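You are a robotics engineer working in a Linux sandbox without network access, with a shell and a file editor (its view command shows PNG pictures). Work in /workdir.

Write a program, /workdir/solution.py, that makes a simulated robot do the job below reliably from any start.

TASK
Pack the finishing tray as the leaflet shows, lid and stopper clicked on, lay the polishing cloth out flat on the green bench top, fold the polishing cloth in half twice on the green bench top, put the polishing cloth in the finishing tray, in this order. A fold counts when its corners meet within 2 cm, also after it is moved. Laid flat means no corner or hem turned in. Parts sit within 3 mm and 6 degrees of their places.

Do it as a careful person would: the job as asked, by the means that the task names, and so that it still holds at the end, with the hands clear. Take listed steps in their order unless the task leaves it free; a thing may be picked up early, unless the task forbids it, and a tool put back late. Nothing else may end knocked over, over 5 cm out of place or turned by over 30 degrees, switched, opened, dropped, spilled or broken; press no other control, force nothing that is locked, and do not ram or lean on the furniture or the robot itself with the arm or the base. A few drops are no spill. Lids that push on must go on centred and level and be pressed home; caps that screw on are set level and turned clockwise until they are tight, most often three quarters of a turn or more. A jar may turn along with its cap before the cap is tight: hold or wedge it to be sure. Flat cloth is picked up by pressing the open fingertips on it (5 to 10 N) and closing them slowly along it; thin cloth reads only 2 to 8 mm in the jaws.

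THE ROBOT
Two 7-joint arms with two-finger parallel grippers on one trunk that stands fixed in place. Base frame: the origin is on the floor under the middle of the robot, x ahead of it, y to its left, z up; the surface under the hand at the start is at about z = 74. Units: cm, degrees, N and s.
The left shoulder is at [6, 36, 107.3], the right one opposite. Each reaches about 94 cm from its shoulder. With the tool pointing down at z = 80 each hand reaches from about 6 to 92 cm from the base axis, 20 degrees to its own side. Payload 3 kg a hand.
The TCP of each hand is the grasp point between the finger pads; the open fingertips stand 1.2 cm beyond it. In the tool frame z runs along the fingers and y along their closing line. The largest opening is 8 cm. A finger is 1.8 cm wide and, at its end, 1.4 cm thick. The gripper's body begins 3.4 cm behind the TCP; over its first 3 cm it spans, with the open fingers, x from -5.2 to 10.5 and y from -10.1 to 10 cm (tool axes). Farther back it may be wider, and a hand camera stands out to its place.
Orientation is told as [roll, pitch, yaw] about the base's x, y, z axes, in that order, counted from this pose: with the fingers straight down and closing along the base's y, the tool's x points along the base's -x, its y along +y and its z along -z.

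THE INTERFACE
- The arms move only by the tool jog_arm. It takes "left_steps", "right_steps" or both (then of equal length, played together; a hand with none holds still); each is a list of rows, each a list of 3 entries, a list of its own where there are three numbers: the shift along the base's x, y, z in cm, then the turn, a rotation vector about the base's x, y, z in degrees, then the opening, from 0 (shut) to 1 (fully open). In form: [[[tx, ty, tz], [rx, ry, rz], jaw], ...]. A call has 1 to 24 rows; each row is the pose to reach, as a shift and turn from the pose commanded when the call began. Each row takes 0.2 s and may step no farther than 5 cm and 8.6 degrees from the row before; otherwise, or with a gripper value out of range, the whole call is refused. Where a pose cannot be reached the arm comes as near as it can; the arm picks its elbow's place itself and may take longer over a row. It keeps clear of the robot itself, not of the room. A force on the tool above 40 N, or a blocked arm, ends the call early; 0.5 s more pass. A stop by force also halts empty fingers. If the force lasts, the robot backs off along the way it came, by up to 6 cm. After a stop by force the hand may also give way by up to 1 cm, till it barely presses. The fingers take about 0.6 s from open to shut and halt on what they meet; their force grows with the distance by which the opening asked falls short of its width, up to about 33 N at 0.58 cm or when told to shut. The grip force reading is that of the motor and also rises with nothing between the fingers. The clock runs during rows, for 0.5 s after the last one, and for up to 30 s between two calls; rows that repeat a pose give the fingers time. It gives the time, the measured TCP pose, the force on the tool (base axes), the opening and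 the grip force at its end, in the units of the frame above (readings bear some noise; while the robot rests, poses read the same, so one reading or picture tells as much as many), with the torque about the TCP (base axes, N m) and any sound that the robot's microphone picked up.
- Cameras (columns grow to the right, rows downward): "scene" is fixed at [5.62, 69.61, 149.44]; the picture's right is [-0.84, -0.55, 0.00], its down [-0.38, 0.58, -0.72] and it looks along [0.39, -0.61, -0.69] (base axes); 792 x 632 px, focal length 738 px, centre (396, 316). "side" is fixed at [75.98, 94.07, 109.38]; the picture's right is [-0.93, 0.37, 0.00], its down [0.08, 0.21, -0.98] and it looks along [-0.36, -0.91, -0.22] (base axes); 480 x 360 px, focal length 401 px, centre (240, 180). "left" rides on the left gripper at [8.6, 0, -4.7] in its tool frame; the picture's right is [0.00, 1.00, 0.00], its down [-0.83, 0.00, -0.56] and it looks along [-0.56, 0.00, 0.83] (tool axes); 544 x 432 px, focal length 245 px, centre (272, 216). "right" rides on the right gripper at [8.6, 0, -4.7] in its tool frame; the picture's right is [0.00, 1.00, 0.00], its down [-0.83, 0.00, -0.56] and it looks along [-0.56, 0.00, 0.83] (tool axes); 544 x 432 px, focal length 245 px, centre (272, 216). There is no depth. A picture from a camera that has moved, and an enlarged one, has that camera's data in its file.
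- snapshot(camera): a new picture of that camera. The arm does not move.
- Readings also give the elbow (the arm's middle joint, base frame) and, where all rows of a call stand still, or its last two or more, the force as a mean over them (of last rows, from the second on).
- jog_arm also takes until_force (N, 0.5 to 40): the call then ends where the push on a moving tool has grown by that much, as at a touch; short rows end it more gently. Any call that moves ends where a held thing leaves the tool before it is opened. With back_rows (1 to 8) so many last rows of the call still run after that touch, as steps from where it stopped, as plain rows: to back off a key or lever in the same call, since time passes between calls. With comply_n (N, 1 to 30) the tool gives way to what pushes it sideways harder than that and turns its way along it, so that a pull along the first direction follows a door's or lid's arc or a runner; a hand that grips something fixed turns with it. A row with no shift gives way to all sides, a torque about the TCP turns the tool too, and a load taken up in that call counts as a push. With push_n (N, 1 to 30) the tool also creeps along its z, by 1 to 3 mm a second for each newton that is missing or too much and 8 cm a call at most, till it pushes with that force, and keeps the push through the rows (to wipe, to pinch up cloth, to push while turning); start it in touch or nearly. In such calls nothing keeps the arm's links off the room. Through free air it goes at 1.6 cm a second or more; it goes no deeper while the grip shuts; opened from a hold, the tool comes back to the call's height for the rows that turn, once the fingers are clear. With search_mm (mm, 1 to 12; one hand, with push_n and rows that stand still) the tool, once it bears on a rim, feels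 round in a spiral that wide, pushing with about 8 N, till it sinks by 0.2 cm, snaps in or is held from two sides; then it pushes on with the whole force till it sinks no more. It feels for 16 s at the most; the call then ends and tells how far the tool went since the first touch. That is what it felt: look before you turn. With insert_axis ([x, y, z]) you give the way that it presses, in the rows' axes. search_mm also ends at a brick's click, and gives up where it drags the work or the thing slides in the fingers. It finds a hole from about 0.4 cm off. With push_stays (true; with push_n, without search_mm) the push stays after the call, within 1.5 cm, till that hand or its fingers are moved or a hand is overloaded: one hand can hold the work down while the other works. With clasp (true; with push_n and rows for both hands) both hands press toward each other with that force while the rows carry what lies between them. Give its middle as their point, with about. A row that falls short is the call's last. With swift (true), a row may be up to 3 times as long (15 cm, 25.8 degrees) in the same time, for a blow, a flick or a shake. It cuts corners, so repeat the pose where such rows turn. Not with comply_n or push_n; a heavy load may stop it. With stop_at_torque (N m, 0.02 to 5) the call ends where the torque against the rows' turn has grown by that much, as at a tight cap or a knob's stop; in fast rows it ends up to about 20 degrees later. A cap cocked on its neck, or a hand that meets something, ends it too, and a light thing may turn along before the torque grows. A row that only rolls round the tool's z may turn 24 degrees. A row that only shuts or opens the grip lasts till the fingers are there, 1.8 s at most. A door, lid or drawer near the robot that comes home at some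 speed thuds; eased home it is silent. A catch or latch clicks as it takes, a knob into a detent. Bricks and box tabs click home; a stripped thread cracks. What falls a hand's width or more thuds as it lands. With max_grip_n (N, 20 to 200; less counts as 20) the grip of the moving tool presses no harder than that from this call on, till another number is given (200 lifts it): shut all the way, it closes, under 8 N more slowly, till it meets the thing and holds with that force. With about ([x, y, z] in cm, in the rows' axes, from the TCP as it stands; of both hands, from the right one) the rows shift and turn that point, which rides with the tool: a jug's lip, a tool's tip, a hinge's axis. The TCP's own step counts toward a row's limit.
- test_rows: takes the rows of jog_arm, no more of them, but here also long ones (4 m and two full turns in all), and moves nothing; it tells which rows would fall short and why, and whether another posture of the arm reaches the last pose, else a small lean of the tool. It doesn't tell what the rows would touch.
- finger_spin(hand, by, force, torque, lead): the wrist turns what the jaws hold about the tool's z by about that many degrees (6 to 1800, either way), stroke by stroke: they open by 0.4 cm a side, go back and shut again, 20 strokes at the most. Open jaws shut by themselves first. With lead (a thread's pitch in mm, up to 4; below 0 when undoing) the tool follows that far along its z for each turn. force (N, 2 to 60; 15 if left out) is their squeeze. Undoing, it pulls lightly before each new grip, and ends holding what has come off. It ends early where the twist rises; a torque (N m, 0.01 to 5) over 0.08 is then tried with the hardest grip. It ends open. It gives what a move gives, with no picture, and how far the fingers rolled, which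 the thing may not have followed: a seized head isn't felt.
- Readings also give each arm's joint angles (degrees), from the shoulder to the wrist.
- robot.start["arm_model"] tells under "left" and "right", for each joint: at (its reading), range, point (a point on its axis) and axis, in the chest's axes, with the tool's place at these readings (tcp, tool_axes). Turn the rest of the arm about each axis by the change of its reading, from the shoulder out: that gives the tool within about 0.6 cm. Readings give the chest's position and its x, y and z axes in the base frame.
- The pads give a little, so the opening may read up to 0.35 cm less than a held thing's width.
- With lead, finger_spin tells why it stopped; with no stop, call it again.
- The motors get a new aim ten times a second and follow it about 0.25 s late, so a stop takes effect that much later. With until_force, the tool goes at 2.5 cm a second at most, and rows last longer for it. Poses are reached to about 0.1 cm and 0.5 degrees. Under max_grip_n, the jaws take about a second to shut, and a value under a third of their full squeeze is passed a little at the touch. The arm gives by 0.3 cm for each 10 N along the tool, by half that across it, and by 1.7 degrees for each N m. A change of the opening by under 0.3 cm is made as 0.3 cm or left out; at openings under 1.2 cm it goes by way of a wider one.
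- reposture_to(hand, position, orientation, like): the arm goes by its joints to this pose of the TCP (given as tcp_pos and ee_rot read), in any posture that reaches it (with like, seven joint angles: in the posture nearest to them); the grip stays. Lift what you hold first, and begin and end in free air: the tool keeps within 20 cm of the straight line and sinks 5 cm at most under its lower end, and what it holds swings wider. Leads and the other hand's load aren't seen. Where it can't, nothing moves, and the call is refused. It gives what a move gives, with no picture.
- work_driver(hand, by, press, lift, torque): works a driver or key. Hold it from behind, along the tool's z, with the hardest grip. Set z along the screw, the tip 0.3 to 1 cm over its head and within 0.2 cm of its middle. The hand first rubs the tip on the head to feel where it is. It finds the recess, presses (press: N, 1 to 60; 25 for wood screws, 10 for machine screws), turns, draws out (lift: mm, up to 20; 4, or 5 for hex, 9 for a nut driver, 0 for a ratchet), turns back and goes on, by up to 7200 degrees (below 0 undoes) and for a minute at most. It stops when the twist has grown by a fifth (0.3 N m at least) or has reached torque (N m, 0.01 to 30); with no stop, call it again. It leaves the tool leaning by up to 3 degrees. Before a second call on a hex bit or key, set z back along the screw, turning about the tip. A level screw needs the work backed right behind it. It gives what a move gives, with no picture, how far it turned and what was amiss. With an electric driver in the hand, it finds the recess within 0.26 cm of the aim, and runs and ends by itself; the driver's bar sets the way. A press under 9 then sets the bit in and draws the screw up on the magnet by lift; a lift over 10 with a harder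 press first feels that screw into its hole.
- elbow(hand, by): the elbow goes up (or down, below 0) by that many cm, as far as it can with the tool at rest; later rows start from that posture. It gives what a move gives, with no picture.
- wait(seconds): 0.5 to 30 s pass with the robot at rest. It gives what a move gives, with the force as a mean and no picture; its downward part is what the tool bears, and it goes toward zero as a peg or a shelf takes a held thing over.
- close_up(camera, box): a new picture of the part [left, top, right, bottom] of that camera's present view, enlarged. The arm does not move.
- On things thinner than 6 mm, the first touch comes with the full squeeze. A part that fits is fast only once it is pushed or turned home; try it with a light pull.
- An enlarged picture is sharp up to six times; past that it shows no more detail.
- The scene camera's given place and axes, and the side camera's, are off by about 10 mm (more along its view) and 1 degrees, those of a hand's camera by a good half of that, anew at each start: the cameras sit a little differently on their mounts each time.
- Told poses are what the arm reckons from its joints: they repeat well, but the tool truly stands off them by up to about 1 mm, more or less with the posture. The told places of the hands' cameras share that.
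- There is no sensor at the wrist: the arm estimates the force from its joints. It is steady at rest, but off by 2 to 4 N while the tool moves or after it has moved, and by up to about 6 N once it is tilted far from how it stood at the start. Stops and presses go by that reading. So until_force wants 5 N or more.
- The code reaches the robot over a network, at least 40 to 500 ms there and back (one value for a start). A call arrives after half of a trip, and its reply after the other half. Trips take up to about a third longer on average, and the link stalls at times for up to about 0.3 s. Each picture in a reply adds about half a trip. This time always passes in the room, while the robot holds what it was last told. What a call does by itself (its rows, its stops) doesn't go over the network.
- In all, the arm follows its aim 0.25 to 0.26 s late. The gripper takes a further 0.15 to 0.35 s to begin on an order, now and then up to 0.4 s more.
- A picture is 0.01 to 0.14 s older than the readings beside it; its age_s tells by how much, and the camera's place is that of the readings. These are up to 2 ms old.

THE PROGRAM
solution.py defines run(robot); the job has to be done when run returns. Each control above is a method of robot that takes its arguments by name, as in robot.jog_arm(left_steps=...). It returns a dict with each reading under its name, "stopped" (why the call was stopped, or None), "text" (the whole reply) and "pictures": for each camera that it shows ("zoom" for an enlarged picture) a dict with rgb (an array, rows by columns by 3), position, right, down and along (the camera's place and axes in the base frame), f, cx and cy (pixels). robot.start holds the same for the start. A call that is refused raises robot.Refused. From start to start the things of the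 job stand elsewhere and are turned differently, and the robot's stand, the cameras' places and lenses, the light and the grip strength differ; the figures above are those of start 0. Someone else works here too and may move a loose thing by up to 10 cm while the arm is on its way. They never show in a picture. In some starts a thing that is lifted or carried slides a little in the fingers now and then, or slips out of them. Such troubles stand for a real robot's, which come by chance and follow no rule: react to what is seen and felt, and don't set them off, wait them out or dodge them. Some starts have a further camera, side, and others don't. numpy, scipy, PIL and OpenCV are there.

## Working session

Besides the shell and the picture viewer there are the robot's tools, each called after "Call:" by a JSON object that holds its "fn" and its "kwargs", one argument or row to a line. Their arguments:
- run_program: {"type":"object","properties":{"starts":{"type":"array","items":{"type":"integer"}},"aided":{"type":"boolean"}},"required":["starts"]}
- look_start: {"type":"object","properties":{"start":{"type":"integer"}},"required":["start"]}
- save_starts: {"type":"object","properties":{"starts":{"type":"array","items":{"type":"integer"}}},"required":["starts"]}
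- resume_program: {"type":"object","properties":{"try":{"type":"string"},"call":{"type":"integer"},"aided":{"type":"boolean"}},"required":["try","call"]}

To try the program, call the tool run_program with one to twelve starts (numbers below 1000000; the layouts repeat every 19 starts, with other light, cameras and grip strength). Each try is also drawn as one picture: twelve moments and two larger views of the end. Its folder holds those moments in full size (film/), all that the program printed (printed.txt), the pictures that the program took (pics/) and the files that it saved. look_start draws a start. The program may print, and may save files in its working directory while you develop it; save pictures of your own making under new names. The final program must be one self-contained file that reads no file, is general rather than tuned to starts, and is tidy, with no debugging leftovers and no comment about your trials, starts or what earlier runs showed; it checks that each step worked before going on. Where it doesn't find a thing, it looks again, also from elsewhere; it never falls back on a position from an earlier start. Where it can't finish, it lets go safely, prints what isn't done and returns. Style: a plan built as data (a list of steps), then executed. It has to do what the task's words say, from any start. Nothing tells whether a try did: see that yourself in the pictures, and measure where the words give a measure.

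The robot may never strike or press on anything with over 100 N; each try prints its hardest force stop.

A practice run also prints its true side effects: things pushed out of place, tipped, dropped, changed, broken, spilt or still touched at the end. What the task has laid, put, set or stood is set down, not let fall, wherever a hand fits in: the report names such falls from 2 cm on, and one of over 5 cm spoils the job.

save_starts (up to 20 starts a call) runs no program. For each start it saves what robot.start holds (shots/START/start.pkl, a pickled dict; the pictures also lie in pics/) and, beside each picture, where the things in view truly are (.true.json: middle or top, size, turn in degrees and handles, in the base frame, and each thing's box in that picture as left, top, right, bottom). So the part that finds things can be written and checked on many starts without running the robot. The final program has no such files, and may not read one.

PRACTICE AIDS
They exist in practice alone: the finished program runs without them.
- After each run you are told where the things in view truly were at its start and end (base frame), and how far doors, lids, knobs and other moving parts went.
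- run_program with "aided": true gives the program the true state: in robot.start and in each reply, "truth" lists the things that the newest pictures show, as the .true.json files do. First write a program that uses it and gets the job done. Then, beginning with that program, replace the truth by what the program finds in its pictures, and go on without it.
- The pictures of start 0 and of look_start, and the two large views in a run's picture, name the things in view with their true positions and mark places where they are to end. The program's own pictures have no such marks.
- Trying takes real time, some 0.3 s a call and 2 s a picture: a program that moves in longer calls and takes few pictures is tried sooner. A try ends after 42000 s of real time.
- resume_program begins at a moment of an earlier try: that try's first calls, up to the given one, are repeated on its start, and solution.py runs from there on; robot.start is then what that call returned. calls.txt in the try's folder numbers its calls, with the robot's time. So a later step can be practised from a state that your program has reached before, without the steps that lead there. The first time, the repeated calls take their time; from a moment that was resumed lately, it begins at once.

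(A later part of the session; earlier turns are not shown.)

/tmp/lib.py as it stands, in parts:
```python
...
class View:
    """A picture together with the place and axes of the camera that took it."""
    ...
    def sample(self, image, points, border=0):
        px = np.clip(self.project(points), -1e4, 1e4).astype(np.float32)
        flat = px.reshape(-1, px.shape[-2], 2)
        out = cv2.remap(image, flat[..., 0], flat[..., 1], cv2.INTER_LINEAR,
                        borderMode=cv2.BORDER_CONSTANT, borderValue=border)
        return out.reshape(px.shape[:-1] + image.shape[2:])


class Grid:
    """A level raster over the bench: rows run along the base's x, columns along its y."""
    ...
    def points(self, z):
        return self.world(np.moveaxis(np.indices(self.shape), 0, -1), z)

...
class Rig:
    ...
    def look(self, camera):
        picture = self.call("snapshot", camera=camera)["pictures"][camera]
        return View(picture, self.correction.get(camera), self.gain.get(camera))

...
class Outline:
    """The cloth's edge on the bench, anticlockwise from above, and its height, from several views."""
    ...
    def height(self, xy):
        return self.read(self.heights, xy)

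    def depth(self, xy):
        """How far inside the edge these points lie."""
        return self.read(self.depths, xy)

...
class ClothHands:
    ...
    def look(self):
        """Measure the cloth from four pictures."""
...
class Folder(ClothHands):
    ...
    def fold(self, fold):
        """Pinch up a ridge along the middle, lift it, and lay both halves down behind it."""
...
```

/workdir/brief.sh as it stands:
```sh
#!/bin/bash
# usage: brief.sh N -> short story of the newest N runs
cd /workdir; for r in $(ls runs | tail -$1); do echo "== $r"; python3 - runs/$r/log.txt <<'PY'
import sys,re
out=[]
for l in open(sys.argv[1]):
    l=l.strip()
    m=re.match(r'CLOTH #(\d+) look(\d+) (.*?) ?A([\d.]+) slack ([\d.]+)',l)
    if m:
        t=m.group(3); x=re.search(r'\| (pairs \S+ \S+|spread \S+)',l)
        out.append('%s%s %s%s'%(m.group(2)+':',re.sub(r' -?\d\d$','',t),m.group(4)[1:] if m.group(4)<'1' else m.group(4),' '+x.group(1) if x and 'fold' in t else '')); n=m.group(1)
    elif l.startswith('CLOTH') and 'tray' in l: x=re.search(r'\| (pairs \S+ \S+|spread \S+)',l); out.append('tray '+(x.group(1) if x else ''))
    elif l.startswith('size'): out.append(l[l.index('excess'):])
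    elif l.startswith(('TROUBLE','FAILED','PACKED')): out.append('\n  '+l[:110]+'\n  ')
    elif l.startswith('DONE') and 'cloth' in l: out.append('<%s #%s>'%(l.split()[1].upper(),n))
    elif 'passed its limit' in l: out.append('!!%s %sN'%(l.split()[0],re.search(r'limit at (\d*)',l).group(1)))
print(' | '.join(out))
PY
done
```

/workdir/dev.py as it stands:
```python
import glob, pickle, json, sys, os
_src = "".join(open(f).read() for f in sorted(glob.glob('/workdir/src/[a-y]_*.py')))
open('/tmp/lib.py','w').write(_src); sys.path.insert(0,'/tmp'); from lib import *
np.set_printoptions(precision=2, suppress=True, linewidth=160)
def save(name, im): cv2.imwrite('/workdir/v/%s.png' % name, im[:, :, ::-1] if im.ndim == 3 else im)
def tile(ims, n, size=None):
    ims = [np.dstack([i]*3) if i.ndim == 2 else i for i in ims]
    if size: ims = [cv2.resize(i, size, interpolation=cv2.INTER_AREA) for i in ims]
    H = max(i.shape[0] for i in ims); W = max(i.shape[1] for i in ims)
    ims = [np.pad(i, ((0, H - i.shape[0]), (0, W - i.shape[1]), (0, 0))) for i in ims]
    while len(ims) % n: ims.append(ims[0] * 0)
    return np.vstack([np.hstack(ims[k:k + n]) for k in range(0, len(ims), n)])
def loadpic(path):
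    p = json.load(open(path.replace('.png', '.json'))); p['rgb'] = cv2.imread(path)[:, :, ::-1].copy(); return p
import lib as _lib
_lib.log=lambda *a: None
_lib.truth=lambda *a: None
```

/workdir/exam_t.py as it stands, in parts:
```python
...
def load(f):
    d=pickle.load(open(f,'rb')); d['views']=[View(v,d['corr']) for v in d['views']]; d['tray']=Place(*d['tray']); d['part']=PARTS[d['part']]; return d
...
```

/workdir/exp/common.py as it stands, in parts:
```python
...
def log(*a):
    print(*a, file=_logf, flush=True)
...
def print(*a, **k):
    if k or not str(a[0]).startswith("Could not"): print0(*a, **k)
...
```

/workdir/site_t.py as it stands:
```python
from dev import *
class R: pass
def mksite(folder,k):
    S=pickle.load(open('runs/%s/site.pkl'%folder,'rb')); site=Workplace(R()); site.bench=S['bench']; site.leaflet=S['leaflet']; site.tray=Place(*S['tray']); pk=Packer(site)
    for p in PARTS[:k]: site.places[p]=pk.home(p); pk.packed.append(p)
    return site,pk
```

Call:
{"fn": "run_program", "kwargs": {
  "starts": [38,39,40,41,42,43,44,45,46,47],
  "aided": true
}}

```text
start 38: the program ran to its end; ended at 907 s after 466 calls; force stops 0; side effects: none; picture: runs/191_start38/film.png
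truly, at the start (base frame, cm): wax tin middle [37.1, 35.8, 76.0], turned -122.0 degrees; teak oil bottle middle [62.5, 32.5, 78.1], turned 125.0 degrees; cork rubbing block middle [49.5, 9.6, 75.8], turned -16.0 degrees; wax tin lid middle [39.0, 20.8, 74.6], turned 173.0 degrees; bottle stopper middle [46.8, 15.8, 75.2], turned 102.0 degrees; polishing cloth middle [69.9, 19.3, 75.8], its own corners [[64.9, 27.5, 74.2], [57.7, 20.6, 74.1], [79.7, 15.6, 74.1], [72.0, 25.3, 74.1]], 27% lying open; green bench top top [58.5, -10.0, 74.0], turned -90.0 degrees; finishing tray top [43.5, -43.0, 74.6], turned -90.0 degrees; leaflet middle [74.0, -16.7, 87.3], turned -91.0 degrees; finishing tray middle [47.0, -43.0, 75.4], turned -90.0 degrees
truly, at the end (base frame, cm): wax tin middle [58.2, -35.4, 77.2], turned 158.0 degrees; teak oil bottle middle [58.3, -43.3, 79.3], turned 134.0 degrees; cork rubbing block middle [58.2, -50.7, 77.0], turned 90.0 degrees; wax tin lid middle [58.2, -35.4, 79.0], turned 104.0 degrees; bottle stopper middle [58.3, -43.3, 83.4], turned 11.0 degrees; polishing cloth middle [43.6, -42.2, 74.8], its own corners [[35.4, -34.4, 74.9], [35.5, -34.3, 74.8], [35.2, -35.2, 74.7], [35.7, -34.2, 74.9]], 26% lying open; green bench top top [58.5, -10.0, 74.0], turned -90.0 degrees; finishing tray top [43.5, -43.0, 74.6], turned -90.0 degrees; finishing tray middle [47.0, -43.0, 75.4], turned -90.0 degrees; water bottle middle [46.0, 87.5, 105.4], turned 0.0 degrees; box of wood screws middle [29.0, 87.5, 97.4], turned 0.0 degrees; leaflet middle [74.0, -16.7, 87.3], turned -91.0 degrees; double groove rail middle [56.0, -75.5, 75.1], turned 0.0 degrees; double groove rail middle [49.0, -75.5, 75.1], turned 0.0 degrees; single groove rail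 middle [42.0, -75.5, 75.1], turned 0.0 degrees
undone []

start 39: the program ran to its end; ended at 1461 s after 615 calls; force stops 1, the hardest at 55 N; side effects: none; picture: runs/191_start39/film.png
truly, at the start (base frame, cm): wax tin middle [41.3, 23.8, 76.0], turned 84.0 degrees; teak oil bottle middle [25.4, 25.8, 78.1], turned 57.0 degrees; cork rubbing block middle [39.0, -2.0, 75.8], turned -123.0 degrees; wax tin lid middle [26.8, 16.2, 74.6], turned -153.0 degrees; bottle stopper middle [43.8, 13.6, 75.2], turned -78.0 degrees; polishing cloth middle [61.5, 20.0, 76.1], its own corners [[58.6, 26.5, 74.1], [51.3, 20.2, 74.1], [69.9, 16.6, 74.1], [68.8, 29.0, 74.4]], 24% lying open; green bench top top [53.5, -10.0, 74.0], turned -90.0 degrees; finishing tray top [38.5, -43.0, 74.6], turned -90.0 degrees; leaflet middle [69.6, -12.4, 87.3], turned -93.0 degrees; finishing tray middle [42.0, -43.0, 75.4], turned -90.0 degrees
truly, at the end (base frame, cm): wax tin middle [53.1, -36.1, 77.2], turned 69.0 degrees; teak oil bottle middle [52.9, -44.0, 79.3], turned 4.0 degrees; cork rubbing block middle [52.7, -51.3, 77.0], turned -92.0 degrees; wax tin lid middle [53.1, -36.1, 79.0], turned 119.0 degrees; bottle stopper middle [52.9, -44.0, 83.4], turned -111.0 degrees; polishing cloth middle [38.0, -42.9, 74.9], its own corners [[29.5, -35.1, 74.9], [30.0, -35.5, 74.8], [30.0, -36.1, 74.7], [29.8, -35.1, 75.0]], 26% lying open; green bench top top [53.5, -10.0, 74.0], turned -90.0 degrees; finishing tray top [38.2, -43.2, 74.6], turned -91.0 degrees; finishing tray middle [41.7, -43.3, 75.4], turned -91.0 degrees; water bottle middle [41.0, 87.5, 105.4], turned 0.0 degrees; box of wood screws middle [24.0, 87.5, 97.4], turned 0.0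 degrees; leaflet middle [69.6, -12.4, 87.3], turned -93.0 degrees; double groove rail middle [51.0, -75.5, 75.1], turned 0.0 degrees; double groove rail middle [44.0, -75.5, 75.1], turned 0.0 degrees; single groove rail middle [37.0, -75.5, 75.1], turned 0.0 degrees; wood stain tin middle [8.0, 87.5, 100.7], turned 0.0 degrees
undone []

start 40: the program ran to its end; ended at 1602 s after 787 calls; force stops 0; side effects: none; picture: runs/191_start40/film.png
truly, at the start (base frame, cm): wax tin middle [40.1, 36.7, 76.0], turned -25.0 degrees; teak oil bottle middle [66.0, 49.0, 78.1], turned 96.0 degrees; cork rubbing block middle [61.5, 20.6, 75.8], turned 120.0 degrees; wax tin lid middle [49.4, 39.3, 74.6], turned -59.0 degrees; bottle stopper middle [46.2, 15.9, 75.2], turned -52.0 degrees; polishing cloth middle [70.7, 36.4, 75.8], its own corners [[63.7, 42.3, 74.1], [58.7, 35.1, 75.8], [78.6, 32.0, 74.0], [72.4, 45.9, 74.1]], 24% lying open; green bench top top [63.5, 5.0, 74.0], turned -90.0 degrees; finishing tray top [48.5, -28.0, 74.6], turned -90.0 degrees; leaflet middle [82.1, 0.1, 87.3], turned -89.0 degrees; finishing tray middle [52.0, -28.0, 75.4], turned -90.0 degrees
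truly, at the end (base frame, cm): wax tin middle [63.2, -20.5, 77.2], turned -78.0 degrees; teak oil bottle middle [63.1, -28.4, 79.3], turned 102.0 degrees; cork rubbing block middle [63.1, -35.7, 77.0], turned 90.0 degrees; wax tin lid middle [63.2, -20.5, 79.0], turned -115.0 degrees; bottle stopper middle [63.1, -28.4, 83.4], turned -84.0 degrees; polishing cloth middle [49.0, -27.0, 74.9], its own corners [[41.6, -19.0, 74.8], [41.5, -18.7, 75.0], [41.2, -18.6, 75.0], [41.4, -19.0, 74.7]], 26% lying open; green bench top top [63.5, 5.0, 74.0], turned -90.0 degrees; finishing tray top [48.5, -28.0, 74.6], turned -90.0 degrees; finishing tray middle [52.0, -28.0, 75.4], turned -90.0 degrees; leaflet middle [82.1, 0.1, 87.3], turned -89.0 degrees; double groove rail middle [61.0, -60.5, 75.1], turned 0.0 degrees; double groove rail middle [54.0, -60.5, 75.1], turned 0.0 degrees; single groove rail middle [47.0, -60.5, 75.1], turned 0.0 degrees
undone []

start 41: the program ran to its end; ended at 796 s after 372 calls; force stops 0; side effects: none; picture: runs/191_start41/film.png
truly, at the start (base frame, cm): wax tin middle [41.2, 6.1, 76.0], turned 160.0 degrees; teak oil bottle middle [45.6, 40.6, 78.1], turned 82.0 degrees; cork rubbing block middle [51.9, 17.8, 75.8], turned -124.0 degrees; wax tin lid middle [42.4, 29.3, 74.6], turned 56.0 degrees; bottle stopper middle [53.4, 28.2, 75.2], turned 14.0 degrees; polishing cloth middle [76.8, 24.9, 76.0], its own corners [[70.1, 29.3, 74.1], [67.7, 19.9, 74.3], [84.4, 24.3, 74.2], [84.1, 32.9, 74.7]], 23% lying open; green bench top top [63.5, -5.0, 74.0], turned -90.0 degrees; finishing tray top [48.5, -38.0, 74.6], turned -90.0 degrees; leaflet middle [79.2, -12.7, 87.3], turned -92.0 degrees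; finishing tray middle [52.0, -38.0, 75.4], turned -90.0 degrees
truly, at the end (base frame, cm): wax tin middle [63.0, -30.9, 77.2], turned 154.0 degrees; teak oil bottle middle [63.0, -38.6, 79.3], turned 27.0 degrees; cork rubbing block middle [62.8, -46.0, 77.0], turned -91.0 degrees; wax tin lid middle [63.0, -30.9, 79.0], turned -55.0 degrees; bottle stopper middle [63.0, -38.6, 83.4], turned -24.0 degrees; polishing cloth middle [48.6, -37.6, 74.9], its own corners [[40.5, -29.5, 74.9], [40.9, -30.1, 75.1], [40.6, -29.8, 74.7], [40.8, -29.8, 74.8]], 25% lying open; green bench top top [63.5, -5.0, 74.0], turned -90.0 degrees; finishing tray top [48.3, -38.1, 74.6], turned -91.0 degrees; finishing tray middle [51.8, -38.2, 75.4], turned -91.0 degrees; leaflet middle [79.2, -12.7, 87.3], turned -92.0 degrees; water bottle middle [51.0, 92.5, 105.4], turned 0.0 degrees; box of wood screws middle [34.0, 92.5, 97.4], turned 0.0 degrees; double groove rail middle [61.0, -70.5, 75.1], turned 0.0 degrees; double groove rail middle [54.0, -70.5, 75.1], turned 0.0 degrees; single groove rail middle [47.0, -70.5, 75.1], turned 0.0 degrees
undone []

start 42: the program ran to its end; ended at 1163 s after 572 calls; force stops 0; side effects: none; picture: runs/191_start42/film.png
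truly, at the start (base frame, cm): wax tin middle [46.9, 28.8, 76.0], turned 95.0 degrees; teak oil bottle middle [62.5, 27.2, 78.1], turned 109.0 degrees; cork rubbing block middle [50.4, 2.7, 75.8], turned -119.0 degrees; wax tin lid middle [39.9, 18.5, 74.6], turned -78.0 degrees; bottle stopper middle [55.4, 25.5, 75.2], turned 103.0 degrees; polishing cloth middle [75.5, 12.7, 75.8], its own corners [[68.7, 18.2, 74.1], [64.8, 8.3, 74.3], [86.6, 14.8, 74.3], [83.4, 20.5, 74.1]], 25% lying open; green bench top top [63.5, -15.0, 74.0], turned -90.0 degrees; finishing tray top [48.5, -48.0, 74.6], turned -90.0 degrees; leaflet middle [80.6, -20.0, 87.3], turned -88.0 degrees
truly, at the end (base frame, cm): wax tin middle [63.2, -40.4, 77.2], turned 117.0 degrees; teak oil bottle middle [63.1, -48.2, 79.3], turned 75.0 degrees; cork rubbing block middle [63.2, -55.7, 77.0], turned -91.0 degrees; wax tin lid middle [63.2, -40.4, 79.0], turned -116.0 degrees; bottle stopper middle [63.1, -48.2, 83.4], turned 73.0 degrees; polishing cloth middle [48.8, -48.2, 74.9], its own corners [[40.7, -40.1, 74.9], [41.3, -40.1, 75.8], [40.7, -40.5, 74.7], [40.9, -40.4, 74.8]], 27% lying open; green bench top top [63.5, -15.0, 74.0], turned -90.0 degrees; finishing tray top [48.5, -48.0, 74.6], turned -90.0 degrees; finishing tray middle [52.0, -48.0, 75.4], turned -90.0 degrees; leaflet middle [80.6, -20.0, 87.3], turned -88.0 degrees; double groove rail middle [61.0, -80.5, 75.1], turned 0.0 degrees; double groove rail middle [54.0, -80.5, 75.1], turned 0.0 degrees; single groove rail middle [47.0, -80.5, 75.1], turned 0.0 degrees
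undone []

start 43: the program ran to its end; ended at 1262 s after 615 calls; force stops 0; side effects: none; picture: runs/191_start43/film.png
truly, at the start (base frame, cm): wax tin middle [39.2, 30.2, 76.0], turned 126.0 degrees; teak oil bottle middle [44.2, 38.5, 78.1], turned -37.0 degrees; cork rubbing block middle [60.6, 13.8, 75.8], turned -179.0 degrees; wax tin lid middle [46.0, 6.1, 74.6], turned 65.0 degrees; bottle stopper middle [51.8, 19.8, 75.2], turned -143.0 degrees; polishing cloth middle [70.0, 27.8, 75.9], its own corners [[64.5, 33.4, 74.1], [60.4, 22.6, 74.3], [79.7, 29.7, 74.1], [71.3, 38.3, 74.1]], 23% lying open; green bench top top [63.5, -5.0, 74.0], turned -90.0 degrees; finishing tray top [48.5, -38.0, 74.6], turned -90.0 degrees; leaflet middle [79.3, -15.7, 87.3], turned -88.0 degrees; finishing tray middle [52.0, -38.0, 75.4], turned -90.0 degrees
truly, at the end (base frame, cm): wax tin middle [63.2, -31.0, 77.2], turned 119.0 degrees; teak oil bottle middle [63.1, -38.7, 79.3], turned -89.0 degrees; cork rubbing block middle [62.9, -46.1, 77.0], turned -91.0 degrees; wax tin lid middle [63.2, -31.0, 79.0], turned -10.0 degrees; bottle stopper middle [63.1, -38.7, 83.4], turned -174.0 degrees; polishing cloth middle [48.6, -37.4, 74.9], its own corners [[40.5, -30.0, 74.7], [40.6, -29.4, 74.9], [40.5, -29.4, 74.8], [40.7, -29.4, 74.7]], 26% lying open; green bench top top [63.5, -5.0, 74.0], turned -90.0 degrees; finishing tray top [48.4, -38.1, 74.6], turned -91.0 degrees; finishing tray middle [51.9, -38.2, 75.4], turned -91.0 degrees; leaflet middle [79.3, -15.7, 87.3], turned -88.0 degrees; water bottle middle [51.0, 92.5, 105.4], turned 0.0 degrees; box of wood screws middle [34.0, 92.5, 97.4], turned 0.0 degrees;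 double groove rail middle [61.0, -70.5, 75.1], turned 0.0 degrees; double groove rail middle [54.0, -70.5, 75.1], turned 0.0 degrees; wood stain tin middle [18.0, 92.5, 100.7], turned 0.0 degrees; single groove rail middle [47.0, -70.5, 75.1], turned 0.0 degrees
undone []

start 44: the program ran to its end; ended at 2990 s after 1393 calls; force stops 2, the hardest at 54 N; side effects: none; picture: runs/191_start44/film.png
truly, at the start (base frame, cm): wax tin middle [42.0, 30.2, 76.0], turned -71.0 degrees; teak oil bottle middle [41.4, 37.8, 78.1], turned 163.0 degrees; cork rubbing block middle [36.2, 15.8, 75.8], turned 59.0 degrees; wax tin lid middle [27.3, 20.9, 74.6], turned -173.0 degrees; bottle stopper middle [34.4, -0.6, 75.2], turned -55.0 degrees; polishing cloth middle [62.4, 24.0, 75.8], its own corners [[57.7, 31.0, 74.1], [51.3, 23.2, 76.1], [71.3, 23.7, 74.1], [70.9, 31.0, 74.1]], 27% lying open; green bench top top [53.5, -5.0, 74.0], turned -90.0 degrees; finishing tray top [38.5, -38.0, 74.6], turned -90.0 degrees; leaflet middle [70.4, -11.2, 87.3], turned -85.0 degrees; finishing tray middle [42.0, -38.0, 75.4], turned -90.0 degrees
truly, at the end (base frame, cm): wax tin middle [53.3, -30.4, 77.2], turned -110.0 degrees; teak oil bottle middle [53.2, -38.3, 79.3], turned 115.0 degrees; cork rubbing block middle [53.2, -45.7, 77.0], turned 90.0 degrees; wax tin lid middle [53.3, -30.4, 79.0], turned -163.0 degrees; bottle stopper middle [53.2, -38.3, 83.4], turned -85.0 degrees; polishing cloth middle [38.4, -37.6, 74.9], its own corners [[30.3, -31.1, 74.7], [30.3, -30.2, 75.2], [30.0, -30.0, 75.5], [30.2, -30.1, 75.6]], 26% lying open; green bench top top [53.5, -5.0, 74.0], turned -90.0 degrees; finishing tray top [38.5,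 -38.0, 74.6], turned -90.0 degrees; finishing tray middle [42.0, -38.0, 75.4], turned -90.0 degrees; water bottle middle [41.0, 92.5, 105.4], turned 0.0 degrees; leaflet middle [71.9, -11.3, 87.3], turned -85.0 degrees; double groove rail middle [51.0, -70.5, 75.1], turned 0.0 degrees; double groove rail middle [44.0, -70.5, 75.1], turned 0.0 degrees; single groove rail middle [37.0, -70.5, 75.1], turned 0.0 degrees
undone []

start 45: the program ran to its end; ended at 1426 s after 688 calls; force stops 0; side effects: none; picture: runs/191_start45/film.png
truly, at the start (base frame, cm): wax tin middle [29.3, -3.5, 76.0], turned -31.0 degrees; teak oil bottle middle [46.2, 30.6, 78.1], turned -26.0 degrees; cork rubbing block middle [35.7, 16.3, 75.8], turned -70.0 degrees; wax tin lid middle [26.8, 17.4, 74.6], turned 5.0 degrees; bottle stopper middle [38.8, -3.5, 75.2], turned 30.0 degrees; polishing cloth middle [60.0, 20.0, 75.9], its own corners [[54.3, 25.5, 74.1], [48.6, 17.0, 74.4], [67.7, 13.7, 74.1], [64.4, 28.4, 74.1]], 25% lying open; green bench top top [48.5, -10.0, 74.0], turned -90.0 degrees; finishing tray top [33.5, -43.0, 74.6], turned -90.0 degrees; leaflet middle [66.1, -18.1, 87.3], turned -93.0 degrees; finishing tray middle [37.0, -43.0, 75.4], turned -90.0 degrees
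truly, at the end (base frame, cm): wax tin middle [48.1, -35.5, 77.2], turned -65.0 degrees; teak oil bottle middle [48.1, -43.3, 79.3], turned -69.0 degrees; cork rubbing block middle [48.1, -50.7, 77.0], turned -90.0 degrees; wax tin lid middle [48.1, -35.5, 79.0], turned 7.0 degrees; bottle stopper middle [48.1, -43.3, 83.4], turned -157.0 degrees; polishing cloth middle [33.8, -42.9, 74.9], its own corners [[26.8, -33.9, 75.0], [26.4, -34.1, 74.7], [26.3, -35.0, 74.7], [29.8, -34.5, 75.0]], 25% lying open; green bench top top [48.5, -10.0, 74.0], turned -90.0 degrees; finishing tray top [33.5, -43.0, 74.6], turned -90.0 degrees; finishing tray middle [37.0, -43.0, 75.4], turned -90.0 degrees; water bottle middle [36.0, 87.5, 105.4], turned 0.0 degrees; leaflet middle [66.1, -18.1, 87.3], turned -93.0 degrees; box of wood screws middle [19.0, 87.5, 97.4], turned 0.0 degrees; double groove rail middle [46.0, -75.5, 75.1], turned 0.0 degrees; double groove rail middle [39.0, -75.5, 75.1], turned 0.0 degrees; single groove rail middle [32.0, -75.5, 75.1], turned 0.0 degrees
undone []

start 46: the program ran to its end; ended at 1809 s after 762 calls; force stops 1, the hardest at 46 N; side effects: none; picture: runs/191_start46/film.png
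truly, at the start (base frame, cm): wax tin middle [36.8, -3.3, 76.0], turned -159.0 degrees; teak oil bottle middle [38.7, 8.9, 78.1], turned -121.0 degrees; cork rubbing block middle [46.9, 9.8, 75.8], turned 96.0 degrees; wax tin lid middle [31.6, 19.7, 74.6], turned -105.0 degrees; bottle stopper middle [47.7, 16.9, 75.2], turned -2.0 degrees; polishing cloth middle [68.0, 18.8, 75.9], its own corners [[63.3, 26.2, 74.1], [57.4, 18.8, 75.1], [77.2, 16.1, 74.1], [75.6, 26.0, 74.1]], 25% lying open; green bench top top [58.5, -15.0, 74.0], turned -90.0 degrees; finishing tray top [43.5, -48.0, 74.6], turned -90.0 degrees; leaflet middle [74.7, -19.3, 87.3], turned -93.0 degrees; finishing tray middle [47.0, -48.0, 75.4], turned -90.0 degrees
truly, at the end (base frame, cm): wax tin middle [58.1, -41.0, 77.2], turned -170.0 degrees; teak oil bottle middle [58.1, -48.8, 79.3], turned 157.0 degrees; cork rubbing block middle [57.9, -56.2, 77.0], turned 89.0 degrees; wax tin lid middle [58.1, -41.0, 79.0], turned 180.0 degrees; bottle stopper middle [58.1, -48.8, 83.4], turned -65.0 degrees; polishing cloth middle [43.4, -47.5, 74.9], its own corners [[35.3, -40.3, 74.7], [35.5, -39.6, 74.9], [35.3, -39.6, 74.8], [35.4, -39.9, 74.7]], 25% lying open; green bench top top [58.5, -15.0, 74.0], turned -90.0 degrees; finishing tray top [43.4, -48.2, 74.6], turned -91.0 degrees; finishing tray middle [46.9, -48.2, 75.4], turned -91.0 degrees; water bottle middle [46.0, 82.5, 105.4], turned 0.0 degrees; leaflet middle [74.7, -19.3, 87.3], turned -93.0 degrees; double groove rail middle [56.0, -80.5, 75.1], turned 0.0 degrees; double groove rail middle [49.0, -80.5, 75.1], turned 0.0 degrees; single groove rail middle [42.0, -80.5, 75.1], turned 0.0 degrees
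undone []

start 47: the program ran to its end; ended at 1363 s after 579 calls; force stops 0; side effects: none; picture: runs/191_start47/film.png
truly, at the start (base frame, cm): wax tin middle [28.3, 30.2, 76.0], turned 157.0 degrees; teak oil bottle middle [38.6, 27.4, 78.1], turned 94.0 degrees; cork rubbing block middle [45.2, 40.1, 75.8], turned 45.0 degrees; wax tin lid middle [39.0, 7.1, 74.6], turned 135.0 degrees; bottle stopper middle [43.7, 30.6, 75.2], turned 179.0 degrees; polishing cloth middle [64.6, 28.2, 75.8], its own corners [[58.7, 34.5, 74.1], [53.0, 25.5, 74.3], [73.7, 25.6, 74.1], [68.7, 37.8, 74.1]], 30% lying open; green bench top top [53.5, -5.0, 74.0], turned -90.0 degrees; finishing tray top [38.5, -38.0, 74.6], turned -90.0 degrees; leaflet middle [70.1, -8.0, 87.3], turned -85.0 degrees
truly, at the end (base frame, cm): wax tin middle [53.3, -30.3, 77.2], turned 136.0 degrees; teak oil bottle middle [53.2, -38.2, 79.3], turned -67.0 degrees; cork rubbing block middle [53.2, -45.6, 77.0], turned 90.0 degrees; wax tin lid middle [53.3, -30.3, 79.0], turned 102.0 degrees; bottle stopper middle [53.2, -38.2, 83.4], turned -152.0 degrees; polishing cloth middle [38.7, -37.4, 74.9], its own corners [[30.6, -30.2, 74.9], [30.4, -29.8, 75.0], [30.5, -29.9, 75.1], [30.8, -29.7, 75.1]], 26% lying open; green bench top top [53.5, -5.0, 74.0], turned -90.0 degrees; finishing tray top [38.5, -38.0, 74.6], turned -90.0 degrees; finishing tray middle [42.0, -38.0, 75.4], turned -90.0 degrees; water bottle middle [41.0, 92.5, 105.4], turned 0.0 degrees; leaflet middle [70.1, -8.0, 87.3], turned -85.0 degrees; box of wood screws middle [24.0, 92.5, 97.4], turned 0.0 degrees; double groove rail middle [51.0, -70.5, 75.1], turned 0.0 degrees; double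 groove rail middle [44.0, -70.5, 75.1], turned 0.0 degrees; single groove rail middle [37.0, -70.5, 75.1], turned 0.0 degrees
undone []
```

```bash
cd /workdir; ./brief.sh 10 | sed 's/ | /|/g; s/toward/to/g; s/smooth/sm/g; s/excess/x/g' | cut -c1-900
```

```text
== 191_start38

  TROUBLE pack the wax tin the wax tin slid in the fingers
  |
  TROUBLE pack the wax tin lid the wax tin lid slid in the fingers
  |
  PACKED True 236
  |1: .25|2:trail .42|3:miss .39|4:to .87|5:sm .90|6:sm .96|7: .96|8: .96|9:away .99|10:ear 1 .99|11:sm 1.01|<LAY #398>|12:fold .51 pairs 0.1 0.2|x [-0.09  0.33]|<FOLD #419>|13:fold .25 spread 1.5|x [ 0.13 -0.08]|<FOLD #450>|tray spread 1.5|tray spread 1.1|x [0.02 0.42]|<PUT #450>
== 191_start39

  PACKED True 179
  |1: .20|2:trail .27|3:away .32|!!#237 55N|4:miss .34|5:to .73|6:miss .73|7:to .64|8:away .79|9:to .86|10:sm .99|<LAY #382>|11:fold .50 pairs 0.7 0.9|x [-0.3   0.27]|<FOLD #404>|
  TROUBLE fold the cloth in half again the crease could not be pinched up
  |tray pairs 0.7 1.5|12: .43|13:away .60|14:to .87|15:sm .93|16:sm .98|17:sm .99|<LAY #537>|18:fold .50 pairs 0.3 0.4|x [-0.19  0.27]|<FOLD #558>|19:fold .24 spread 1.3|x [-0.05 -0.35]|<FOLD #599>|tray spread 1.3|tray spread 1.1|x [0.05 0.43]|<PUT #599>
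== 191_start40

  PACKED True 236
  |1: .23|2:trail .27|3:to -9 .53|4:away .93|5:sm .92|6:sm .92|7:sm .91|8:sm .92|9:sm .92|10:sm .92|11:sm .92|12:away .94|13:away .98|14:sm 1.00|<LAY #481>|15:fold .52 pairs 0.6 0.9|x [0.19 0.4 ]|<FOLD #502>|
  TROUBLE fold the cloth in half again the crease could not be pinched up
  |tray pairs 0.1 0.4|16: .43|17:to .81|18:away .93|19:sm .95|20:sm .96|21:sm .94|22:sm .99|23:ear 2 .98|24:sm 1.00|25:sm .99|26:away 1.00|<LAY #716>|27:fold .51 pairs 0.6 1.3|x [-0.06  0.48]|<FOLD #736>|28:fold .25 spread 3.1|x [ 0.08 -0.  ]|<FOLD #772>|tray spread 3.1|tray spread 0.6|x [0.09 0.44]|<PUT #772>
== 191_start41

  PACKED True 218
  |1: .25|2:trail .23|3:trail .36|4:away .97|5:sm .99|<LAY #300>|6:fold .51 pairs 0.1 1.0|x [0.02 0.42]|<FOLD #320>|7:fold .25 spread 1.0|x [ 0.08 -0.1 ]|<FOLD #356>|tray spread 1.0|tray spread 0.7|x [0.07 0.52]|<PUT #356>
== 191_start42

  PACKED True 221
  |1: .26|2:trail .28|3:to .29|4:away -8 .44|5:to .56|6:miss .59|7:to .57|8:away .90|9:sm .94|10:sm .94|11:sm .94|12:away .98|13:ear 1 .98|14:ear 1 .98|15:sm .99|<LAY #505>|16:fold .51 pairs 0.5 0.9|x [0.15 0.27]|<FOLD #527>|17:fold .25 spread 1.3|x [0.03 0.08]|<FOLD #558>|tray spread 1.3|tray spread 1.3|x [0.2 0.4]|<PUT #558>
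== 191_start43

  TROUBLE pack the wax tin lid the wax tin lid left the fingers
  |
  TROUBLE pack the cork rubbing block the cork rubbing block slid in the fingers
  |
  PACKED True 234
  |1: .20|2:trail .34|3:miss .35|4:miss .36|5:miss .38|6:miss .38|7:trail .33|8:miss .32|9:away .52|10:to .86|11:sm .90|12:sm .93|13:sm .95|14:sm .96|15:sm .95|16:sm .96|17:sm .96|18:away 1.00|19:sm 1.01|<LAY #549>|20:fold .51 pairs 0.3 0.7|x [0.08 0.2 ]|<FOLD #569>|21:fold .25 spread 1.0|x [ 0.16 -0.08]|<FOLD #600>|tray spread 1.0|tray spread 0.6|x [-0.02  0.54]|<PUT #600>
== 191_start44

  PACKED True 214
  |1: .24|2:trail .28|3:to -8 .56|4:to .64|5:to .55|6:to .63|7:to .74|8:to .86|9:sm .97|10:sm .96|11:sm .97|12:sm .97|13:sm .96|14:sm .98|15:sm .98|16:away .90|17:to .87|18:sm .92|19:sm .91|20:sm .93|21:ear 2 .89|22:sm .92|23:sm .91|24:sm .92|25:to .77|26:away .66|27:to .85|28:sm .96|29:ear 2 .95|30:sm .97|31:sm .97|32:sm .97|33:sm .96|34:sm .97|35:to .86|36:sm .89|37:sm .88|38:sm .87|39:sm .87|40:sm .87|41:sm .87|42:sm .87|43:miss .82|44:sm .85|45:sm .89|46:sm .87|47:sm .89|48:sm .87|49:sm .88|50:sm .90|51:to .83|52:sm .86|53:sm .88|54:sm .88|55:sm .88|56:sm .90|57:sm .89|58:sm .89|59:miss .87|!!#1214 5N|!!#1215 54N|60:miss .88|61:to .82|62:to .87|63:sm .97|64:ear 1 .98|65:ear 2 .98|<LAY #1323>|66:fold .50 pairs 0.3 0.5|x [-0.15  0.17]|<FOLD #1344>|67:fold .25 spread 1.5|x [ 0.12 -0.06]|<FOLD #1377>|tray spread 1.5|tray spread 1.4|x [-0.    0.58]|<PUT #1377>
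== 191_start45

  PACKED True 209
  |1: .21|2:trail .32|3:to -7 .42|4:miss .44|5:away .61|6:to .80|7:miss .84|8:sm .96|9:ear 1 .96|10: .96|11:to .74|12:away 1.01|13:ear 2 .99|<LAY #457>|14:fold .51 pairs 0.6 0.9|x [0.25 0.13]|<FOLD #477>|
  TROUBLE fold the cloth in half again the crease could not be pinched up
  |tray pairs 1.4 2.0|15: .42|16:miss .41|17:miss .42|18:away .59|19:to .85|20:sm .99|<LAY #615>|21:fold .50 pairs 0.5 0.8|x [-0.18  0.28]|<FOLD #635>|22:fold .24 spread 2.0|x [ 0.16 -0.46]|<FOLD #672>|tray spread 2.0|tray spread 3.5|x [-0.04  0.14]|<PUT #672>
== 191_start46

  TROUBLE pack the teak oil bottle the teak oil bottle slid in the fingers
  |
  PACKED True 195
  |1: .23|2:trail .27|3:away .41|4:to .88|5:sm .95|6:sm .98|7:sm .98|<LAY #317>|8:fold .50 pairs 0.4 0.5|x [-0.05  0.34]|<FOLD #337>|
  TROUBLE fold the cloth in half again the crease could not be pinched up
  |tray pairs 0.6 1.1|9: .43|10:to .46|11:to .78|12:to .90|13:sm .95|14:miss .93|15:miss .93|16:away .83|17:ear 1 .85|18:sm .83|19:sm .87|20:to .91|!!#601 4N|21:to .88|22:sm .93|23:away .97|24:sm .99|25:sm .99|<LAY #692>|26:fold .50 pairs 0.4 0.5|x [-0.16  0.21]|<FOLD #712>|27:fold .25 spread 1.3|x [0.07 0.02]|<FOLD #745>|tray spread 1.3|tray spread 0.8|x [0.04 0.36]|<PUT #745>
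== 191_start47

  TROUBLE pack the teak oil bottle the teak oil bottle left the fingers
  |
  PACKED True 227
  |1: .26|2:trail .23|3:to -6 .26|4:away -3 .54|5:to .71|6:miss .77|7:to .72|8:miss .73|9:away .90|10:sm .92|11:to .79|12:to .86|13:sm .95|14:ear 0 .97|<LAY #513>|15:fold .51 pairs 0.3 0.4|x [0.04 0.24]|<FOLD #533>|16:fold .25 spread 1.2|x [ 0.08 -0.11]|<FOLD #564>|tray spread 1.2|tray spread 0.6|x [-0.13  0.34]|<PUT #564>
```

```bash
cd /workdir && sed -n 50,140p exp/common.py | grep -n "def \|dump(" ; ls runs/191_start45 | tr '\n' ' '; cat exp/c2.py; grep -E "^CLOTH" runs/191_start45/log.txt | tail -4 | cut -c1-250;  grep -E "^CLOTH" runs/191_start40/log.txt | tail -4 | cut -c1-250
```

```text
4:    dump("site", S)
6:def shot(rig, im):
9:def picture(view, o, t, tag):
20:def draw(rig, view, o, tag):
22:def cloth_line(rig, tag):
28:def tag(t): _tag[0] = t; log("move", t)
29:def note(rig, views, o):
33:    dump("look_%02d" % rig.looks, dict(views=[(raw(v), rig.correction[h]) for v, h in zip(views, HANDS * 2)], truth=truth(rig, "polishing cloth"), tag=tag))
35:def mark(rig, poses):
44:def variant():
46:def keep(rig, view, point, tag=""):
51:    dump("tray_%02d" % rig.trays, dict(view=(raw(view), rig.correction["right"]), truth=t))
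54:def rel(rig, tag, cam=None, picture=False):
60:def in_hand(pk, tag):
66:def pack_all(site, pk, parts=PARTS):
77:def zoom(rig, point, tag, cam="scene", half=18):
83:def print(*a, **k):
86:def _lr(self, part, middle):
88:def _ex(self, part, ground):
90:    dump("exam_%02d" % rig.exams, dict(part=PARTS.index(part), ground=ground, views=[raw(p.view) for p in self.pics], corr=rig.correction[self.eye],
calls.txt exam_01.pkl film film.png log.txt look_01.pkl look_02.pkl look_03.pkl look_04.pkl look_05.pkl look_06.pkl look_07.pkl look_08.pkl look_09.pkl look_10.pkl look_11.pkl look_12.pkl look_13.pkl look_14.pkl look_15.pkl look_16.pkl look_17.pkl look_18.pkl look_19.pkl look_20.pkl look_21.pkl look_22.pkl pics printed.txt shot_01.png shot_02.png shot_03.png shot_04.png shot_05.png shot_06.png shot_07.png shot_08.png shot_09.png shot_10.png shot_11.png shot_12.png shot_13.png shot_14.png shot_15.png shot_16.png shot_17.png shot_18.png shot_19.png shot_20.png shot_21.png shot_22.png shot_23.png shot_24.png shot_25.png shot_26.png shot_27.png shot_28.png shot_29.png site.pkl solution.py tray_01.pkl tray_02.pkl tray_03.pkl import dataclasses
ROUNDS = 10
def run(robot):
    global FIRST_FOLD, SECOND_FOLD
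    V = eval(open("/workdir/variants.txt").read()); folder, first, *v = V[variant() % len(V)]; log("variant", v)
    if v: FIRST_FOLD, SECOND_FOLD = dataclasses.replace(FIRST_FOLD, **v[0]), dataclasses.replace(SECOND_FOLD, **v[1]); globals().update(*v[2:])
    rig, site, pk = resume(robot, folder)
    plan = make_plan(site); ch = plan[6].let_go.__self__; ch.tolerance = 2.0
    for s in plan[6:]: s.tries = 1
    try:
        if first > 6: ch.where = ch.middle; ch.look()
        left = execute(robot, plan[first:])
        site.lift_hands(); print("undone", [s.goal for s in left])
    except Exception as e:
        print(traceback.format_exc()[-600:]); log("FAILED", repr(e))
CLOTH #672 look22 fold A0.24 slack 12.7 ext [17.  16.1] 25.4,13.2,0.2 25.3,13.0,0.1 24.9,11.3,0.1 25.7,12.8,0.3 | spread 2.0 top 1.9 open 0.25
CLOTH #675 tray 25.4,13.2,0.2 25.3,13.0,0.1 24.9,11.3,0.1 25.7,12.8,0.3 | spread 2.0 top 1.9 open 0.25
CLOTH #683 swept 27.1,14.6,0.2 27.1,14.4,0.1 26.4,12.9,0.1 29.2,13.8,0.3 | spread 2.9 top 4.7 open 0.23
CLOTH #688 tray 26.8,-33.9,1.0 26.4,-34.1,0.7 26.3,-35.0,0.7 29.8,-34.5,1.0 | spread 3.5 top 2.8 open 0.25
CLOTH #772 look28 fold A0.25 slack 12.2 ext [16.9 16.6] 40.7,12.6,0.1 40.6,13.2,0.5 40.1,13.0,0.4 42.0,10.6,0.0 | spread 3.1 top 1.5 open 0.26
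CLOTH #775 tray 40.7,12.6,0.1 40.6,13.2,0.5 40.1,13.0,0.4 42.0,10.6,0.0 | spread 3.1 top 1.5 open 0.26
CLOTH #782 swept 40.9,13.1,0.1 40.8,13.7,0.5 40.3,13.5,0.4 42.2,11.1,0.0 | spread 3.1 top 4.1 open 0.23
CLOTH #787 tray 41.6,-19.0,0.8 41.5,-18.7,1.0 41.2,-18.6,1.0 41.4,-19.0,0.7 | spread 0.6 top 1.9 open 0.26
```

```bash
cd /workdir && cat > /tmp/b.py <<'E'
from dev import *
ims=[]
def top(v,c,r=11,z=74.5):
    g=Grid(np.array(c)-r,np.array(c)+r,2*r/299); return v.sample(v.rgb,g.points(z))[::-1,::-1][:300,:300]
for run,lk,tr,c1,c2 in (('191_start45',22,3,(33.5,5),(33.8,-42.9)),('191_start40',28,3,(48.5,5),(49,-27))):
    d=pickle.load(open('runs/%s/look_%02d.pkl'%(run,lk),'rb')); V=[View(*v) for v in d['views']]
    ims+=[top(V[0],c1),top(V[1],c1),top(V[2],c1)]
    d=pickle.load(open('runs/%s/tray_%02d.pkl'%(run,tr),'rb')); ims.append(top(View(*d['view']),c2,z=75.2))
save('a',tile(ims,4))
E
./py /tmp/b.py; sed -n 56,108p exp/common.py | cut -c1-260
```

```text
    rig.shots = getattr(rig, "shots", 0) + 1
    cv2.imwrite("shot_%02d.png" % rig.shots, im[:, :, ::-1])
def picture(view, o, t, tag):
    g = Grid(o.centre - 26, o.centre + 26, 0.1); im = view.sample(view.rgb, g.points(74.1)).copy()
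    P = lambda p: tuple(int(v) for v in g.cells(p)[::-1])
    for p, r in zip(o.edge, o.raised): cv2.circle(im, P(p), 1, (0, 255, 255) if r < LOW else (255, 0, 255), -1)
    for an in o.anchors(): cv2.circle(im, P(an.point - 0.8 * an.inward), int(3 + 4 * an.corner), (0, 255, 0) if an.hem > .5 else (255, 255, 255), -1)
    if t:
        for k, p in enumerate(t["own_corners"]):
            cv2.circle(im, P(np.array(p)), 7, (255, 0, 0), 2 if p[2] < 74.4 else -1)
        tag += " %.2f" % t["lies_open"]
    cv2.putText(im, tag + " A%.2f" % o.openness, (5, 26), 0, 0.9, (255, 255, 255), 2)
    return im
def draw(rig, view, o, tag):
    shot(rig, picture(view, o, truth(rig, "polishing cloth"), tag)); rig.marked = rig.shots
def cloth_line(rig, tag):
    t = truth(rig, "polishing cloth")
    if t is None: return log("CLOTH #%d" % rig.n, tag)
    C = np.array(t["own_corners"]); D = sorted(np.linalg.norm(a - b) for i, a in enumerate(C) for b in C[:i])
    log("CLOTH #%d" % rig.n, tag, " ".join("%.1f,%.1f,%.1f" % (c[0], c[1], c[2] - 74) for c in C), "| pairs %.1f %.1f" % tuple(D[:2]) if D[-1] > 15 else "| spread %.1f" % D[-1], "top %.1f open %.2f" % (t["top_z"] - 74, t["lies_open"]))
_tag = [""]
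def tag(t): _tag[0] = t; log("move", t)
def note(rig, views, o):
    tag = _tag[0]; _tag[0] = ""
    rig.looks = getattr(rig, "looks", 0) + 1
    q = o.quad(); cloth_line(rig, "look%d %s A%.2f slack %.1f ext %s" % (rig.looks, tag, o.openness, o.slack(), extent(o.edge).round(1)))
    dump("look_%02d" % rig.looks, dict(views=[(raw(v), rig.correction[h]) for v, h in zip(views, HANDS * 2)], truth=truth(rig, "polishing cloth"), tag=tag))
    draw(rig, views[0], o, "%d %s" % (rig.looks, tag)); rig.last_o = o
def mark(rig, poses):
    poses = {h: (p.position, p.axes) for h, p in poses.items()}
    log("poses", [(h, np.round(p, 1), round(yaw_of(h, a)), np.round(a[:, 2], 2)) for h, (p, a) in poses.items()])
    if not hasattr(rig, "last_o"): return
    f = "shot_%02d.png" % rig.marked; im = cv2.imread(f); g = Grid(rig.last_o.centre - 26, rig.last_o.centre + 26, 0.1)
    for p, a in poses.values():
        ends = [tuple(int(v) for v in g.cells(p + s * 2.3 * a[:, 1])[::-1]) for s in (1, -1)]
        cv2.line(im, *ends, (255, 0, 0), 4)
    cv2.imwrite(f, im)
def variant():
    f = "/workdir/variant.txt"; k = int(open(f).read()); open(f, "w").write(str(k + 1)); return k
def keep(rig, view, point, tag=""):
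    g = Grid(point[:2] - 20.8, point[:2] + 20.8, 0.08); im = view.sample(view.rgb, g.points(point[2]))[:521, :521].copy(); t = truth(rig, "polishing cloth")
    for k, p in enumerate(t["own_corners"] if t else []):
        q = g.cells(np.array(p)); cv2.circle(im, (int(q[1]), int(q[0])), 6, (255, 0, 0), 2)
    cloth_line(rig, tag); rig.trays = getattr(rig, "trays", 0) + 1
    dump("tray_%02d" % rig.trays, dict(view=(raw(view), rig.correction["right"]), truth=t))
    cv2.putText(im, tag, (5, 28), 0, 0.9, (255, 255, 255), 2)
    shot(rig, im)
def rel(rig, tag, cam=None, picture=False):
    if not getattr(rig, "last_truth", None): return
    if tag in ("hang", "swept"):
        im = cv2.resize(rig.look("right").rgb[:, 56:488], (521, 521)); cv2.putText(im, tag, (5, 28), 0, 0.9, (255, 255, 255), 2); shot(rig, im)
    else: rig.look(cam or ("side" if "side" in rig.robot.start["pictures"] else "scene"))
    cloth_line(rig, tag)
```

View /workdir/v/a.png

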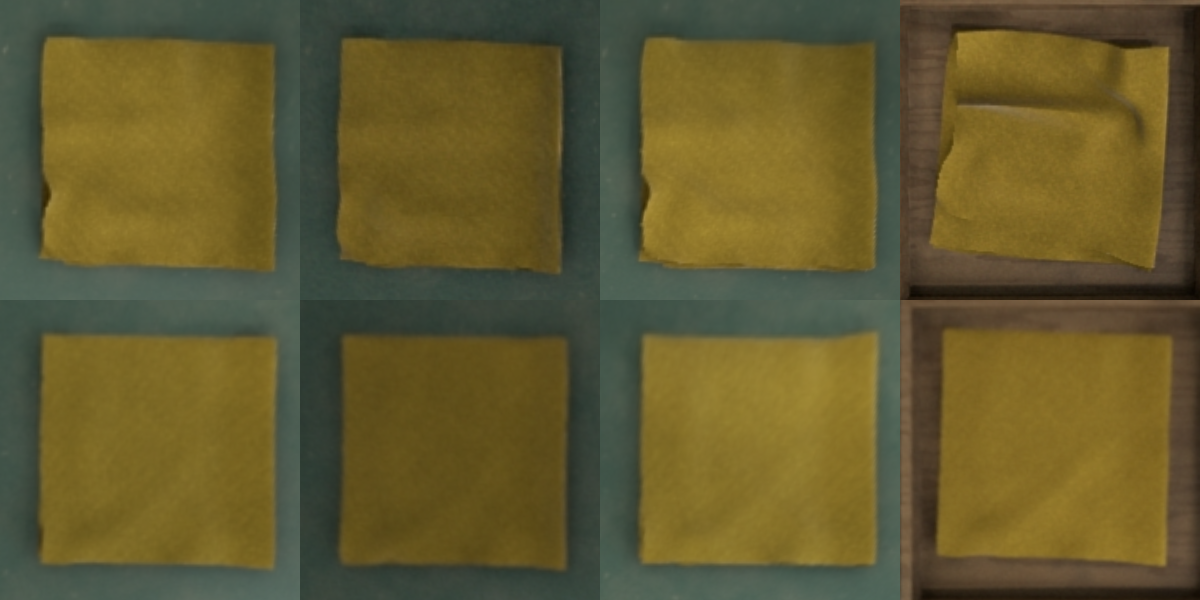

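```bash
cd /workdir && cat > stat2.py <<'E'
import glob,re,sys
for f in sorted(glob.glob('runs/*/log.txt')):
    if int(f[5:8])<int(sys.argv[1]): continue
    out=[]
    for l in open(f):
        m=re.search(r'CLOTH #\d+ (?:look\d+ )?(fold|tray|swept).*spread (\S+) top (\S+)',l)
        if m and not (m[1]=='tray' and (not out or not out[-1].startswith('s'))): out.append('%s%s/%s'%(m[1][0],m[2],m[3]))
        if 'again the crease' in l and l.startswith('TROUBLE'): out.append('X')
    if out: print(f[5:-8].replace('_start',':').replace('_resumed','r'),' '.join(out),end=' | ')
E
./py stat2.py 160; echo; for r in 39 40 45 46 41 38; do echo $r; sed -n '/DONE fold the cloth in half$/,/fold the cloth in half again/p' runs/191_start$r/log.txt | grep -E "^(pinched|regripped|TROUBLE|DONE.*again)" | sed 's/fold the cloth.*//; s/pinched//' | tr '\n' ';'; echo; done
```

```text
160:7 f3.1/2.8 | 161:3 f3.6/1.7 | 162:7 f4.8/3.3 | 163:3 f2.0/1.7 | 164:7 f2.5/1.8 | 165:3 f3.2/3.1 | 166:7 f1.7/1.6 | 167:7 f8.3/3.1 f7.3/3.4 | 168:7 f1.6/1.7 f1.5/1.7 | 169:3 f5.8/3.1 | 170:7 f2.1/1.8 | 172:3 f2.4/1.8 | 173:3 f3.5/2.0 | 174:3 f4.4/2.2 | 175:3 f1.7/1.6 | 176:7 f2.2/1.7 | 177:3 f1.9/1.7 | 178:7 f2.8/2.3 | 179:10 f1.0/1.6 s0.9/4.0 t0.8/2.0 | 179:13 X X | 179:16 f1.5/1.7 s1.5/4.2 t0.5/2.1 | 179:18 f1.2/1.6 s1.3/4.0 t1.2/2.2 | 191:38 f1.5/1.7 s1.6/3.8 t1.1/2.3 | 191:39 X f1.3/1.6 s1.4/4.1 t1.1/2.4 | 191:40 X f3.1/1.5 s3.1/4.1 t0.6/1.9 | 191:41 f1.0/1.6 s0.9/3.9 t0.7/2.1 | 191:42 f1.3/1.7 s1.2/3.9 t1.3/2.1 | 191:43 f1.0/1.5 s0.9/3.9 t0.6/2.2 | 191:44 f1.5/1.7 s1.5/4.2 t1.4/2.4 | 191:45 X f2.0/1.9 s2.9/4.7 t3.5/2.8 | 191:46 X f1.3/1.5 s1.2/4.0 t0.8/2.1 | 191:47 f1.2/1.6 s1.1/4.2 t0.6/2.0 | 
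39
 0.23 0.2; 0.23 0.2; 0.23 0.21;TROUBLE ; 0.25 0.2; 0.25 0.23; 0.25 0.38;regripped 0.25 0.36;DONE ;
40
 0.24 0.21; 0.24 0.24; 0.24 0.21;TROUBLE ; 0.24 0.21; 0.24 0.38;regripped 0.24 0.38;DONE ;
45
 0.21 0.19; 0.21 0.19; 0.21 0.19;TROUBLE ; 0.38 0.19; 0.38 0.37;regripped 0.38 0.3;DONE ;
46
 0.19 0.22; 0.19 0.22; 0.19 0.19;TROUBLE ; 0.28 0.4;regripped 0.28 0.37;DONE ;
41
 0.25 0.21; 0.25 0.43;regripped 0.25 0.4;DONE ;
38
 0.38 0.29;regripped 0.38 0.49;DONE ;
```

```bash
cd /workdir && cat > /tmp/b.py <<'E'
from site_t import *
import re
ims=[]
for f in sorted(glob.glob('runs/191*/log.txt'))+sorted(glob.glob('runs/179*/log.txt')):
    for l in open(f):
        m=re.search(r'CLOTH #\d+ look(\d+) fold.*spread (\S+)',l)
        if not m: continue
        r=f.split('/')[1]; site,_=mksite(r,5)
        d=pickle.load(open('runs/%s/look_%02d.pkl'%(r,int(m[1])),'rb')); V=[View(*v) for v in d['views']]; o=Outline(V,site)
        g=Grid(o.centre-10,o.centre+10,0.1); P=g.points(74)[:200,:200]; h=o.height(P)*(o.depth(P)>0)
        im=cv2.applyColorMap(np.clip(h*255/1.8,0,255).astype(np.uint8),cv2.COLORMAP_JET)[::-1,::-1,::-1].copy(); cv2.putText(im,r[-2:]+' '+m[2],(2,12),0,0.45,(255,255,255),1); ims.append(im)
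save('a',tile(ims[:12],6))
E
./py /tmp/b.py
```

```text
(no output)
```

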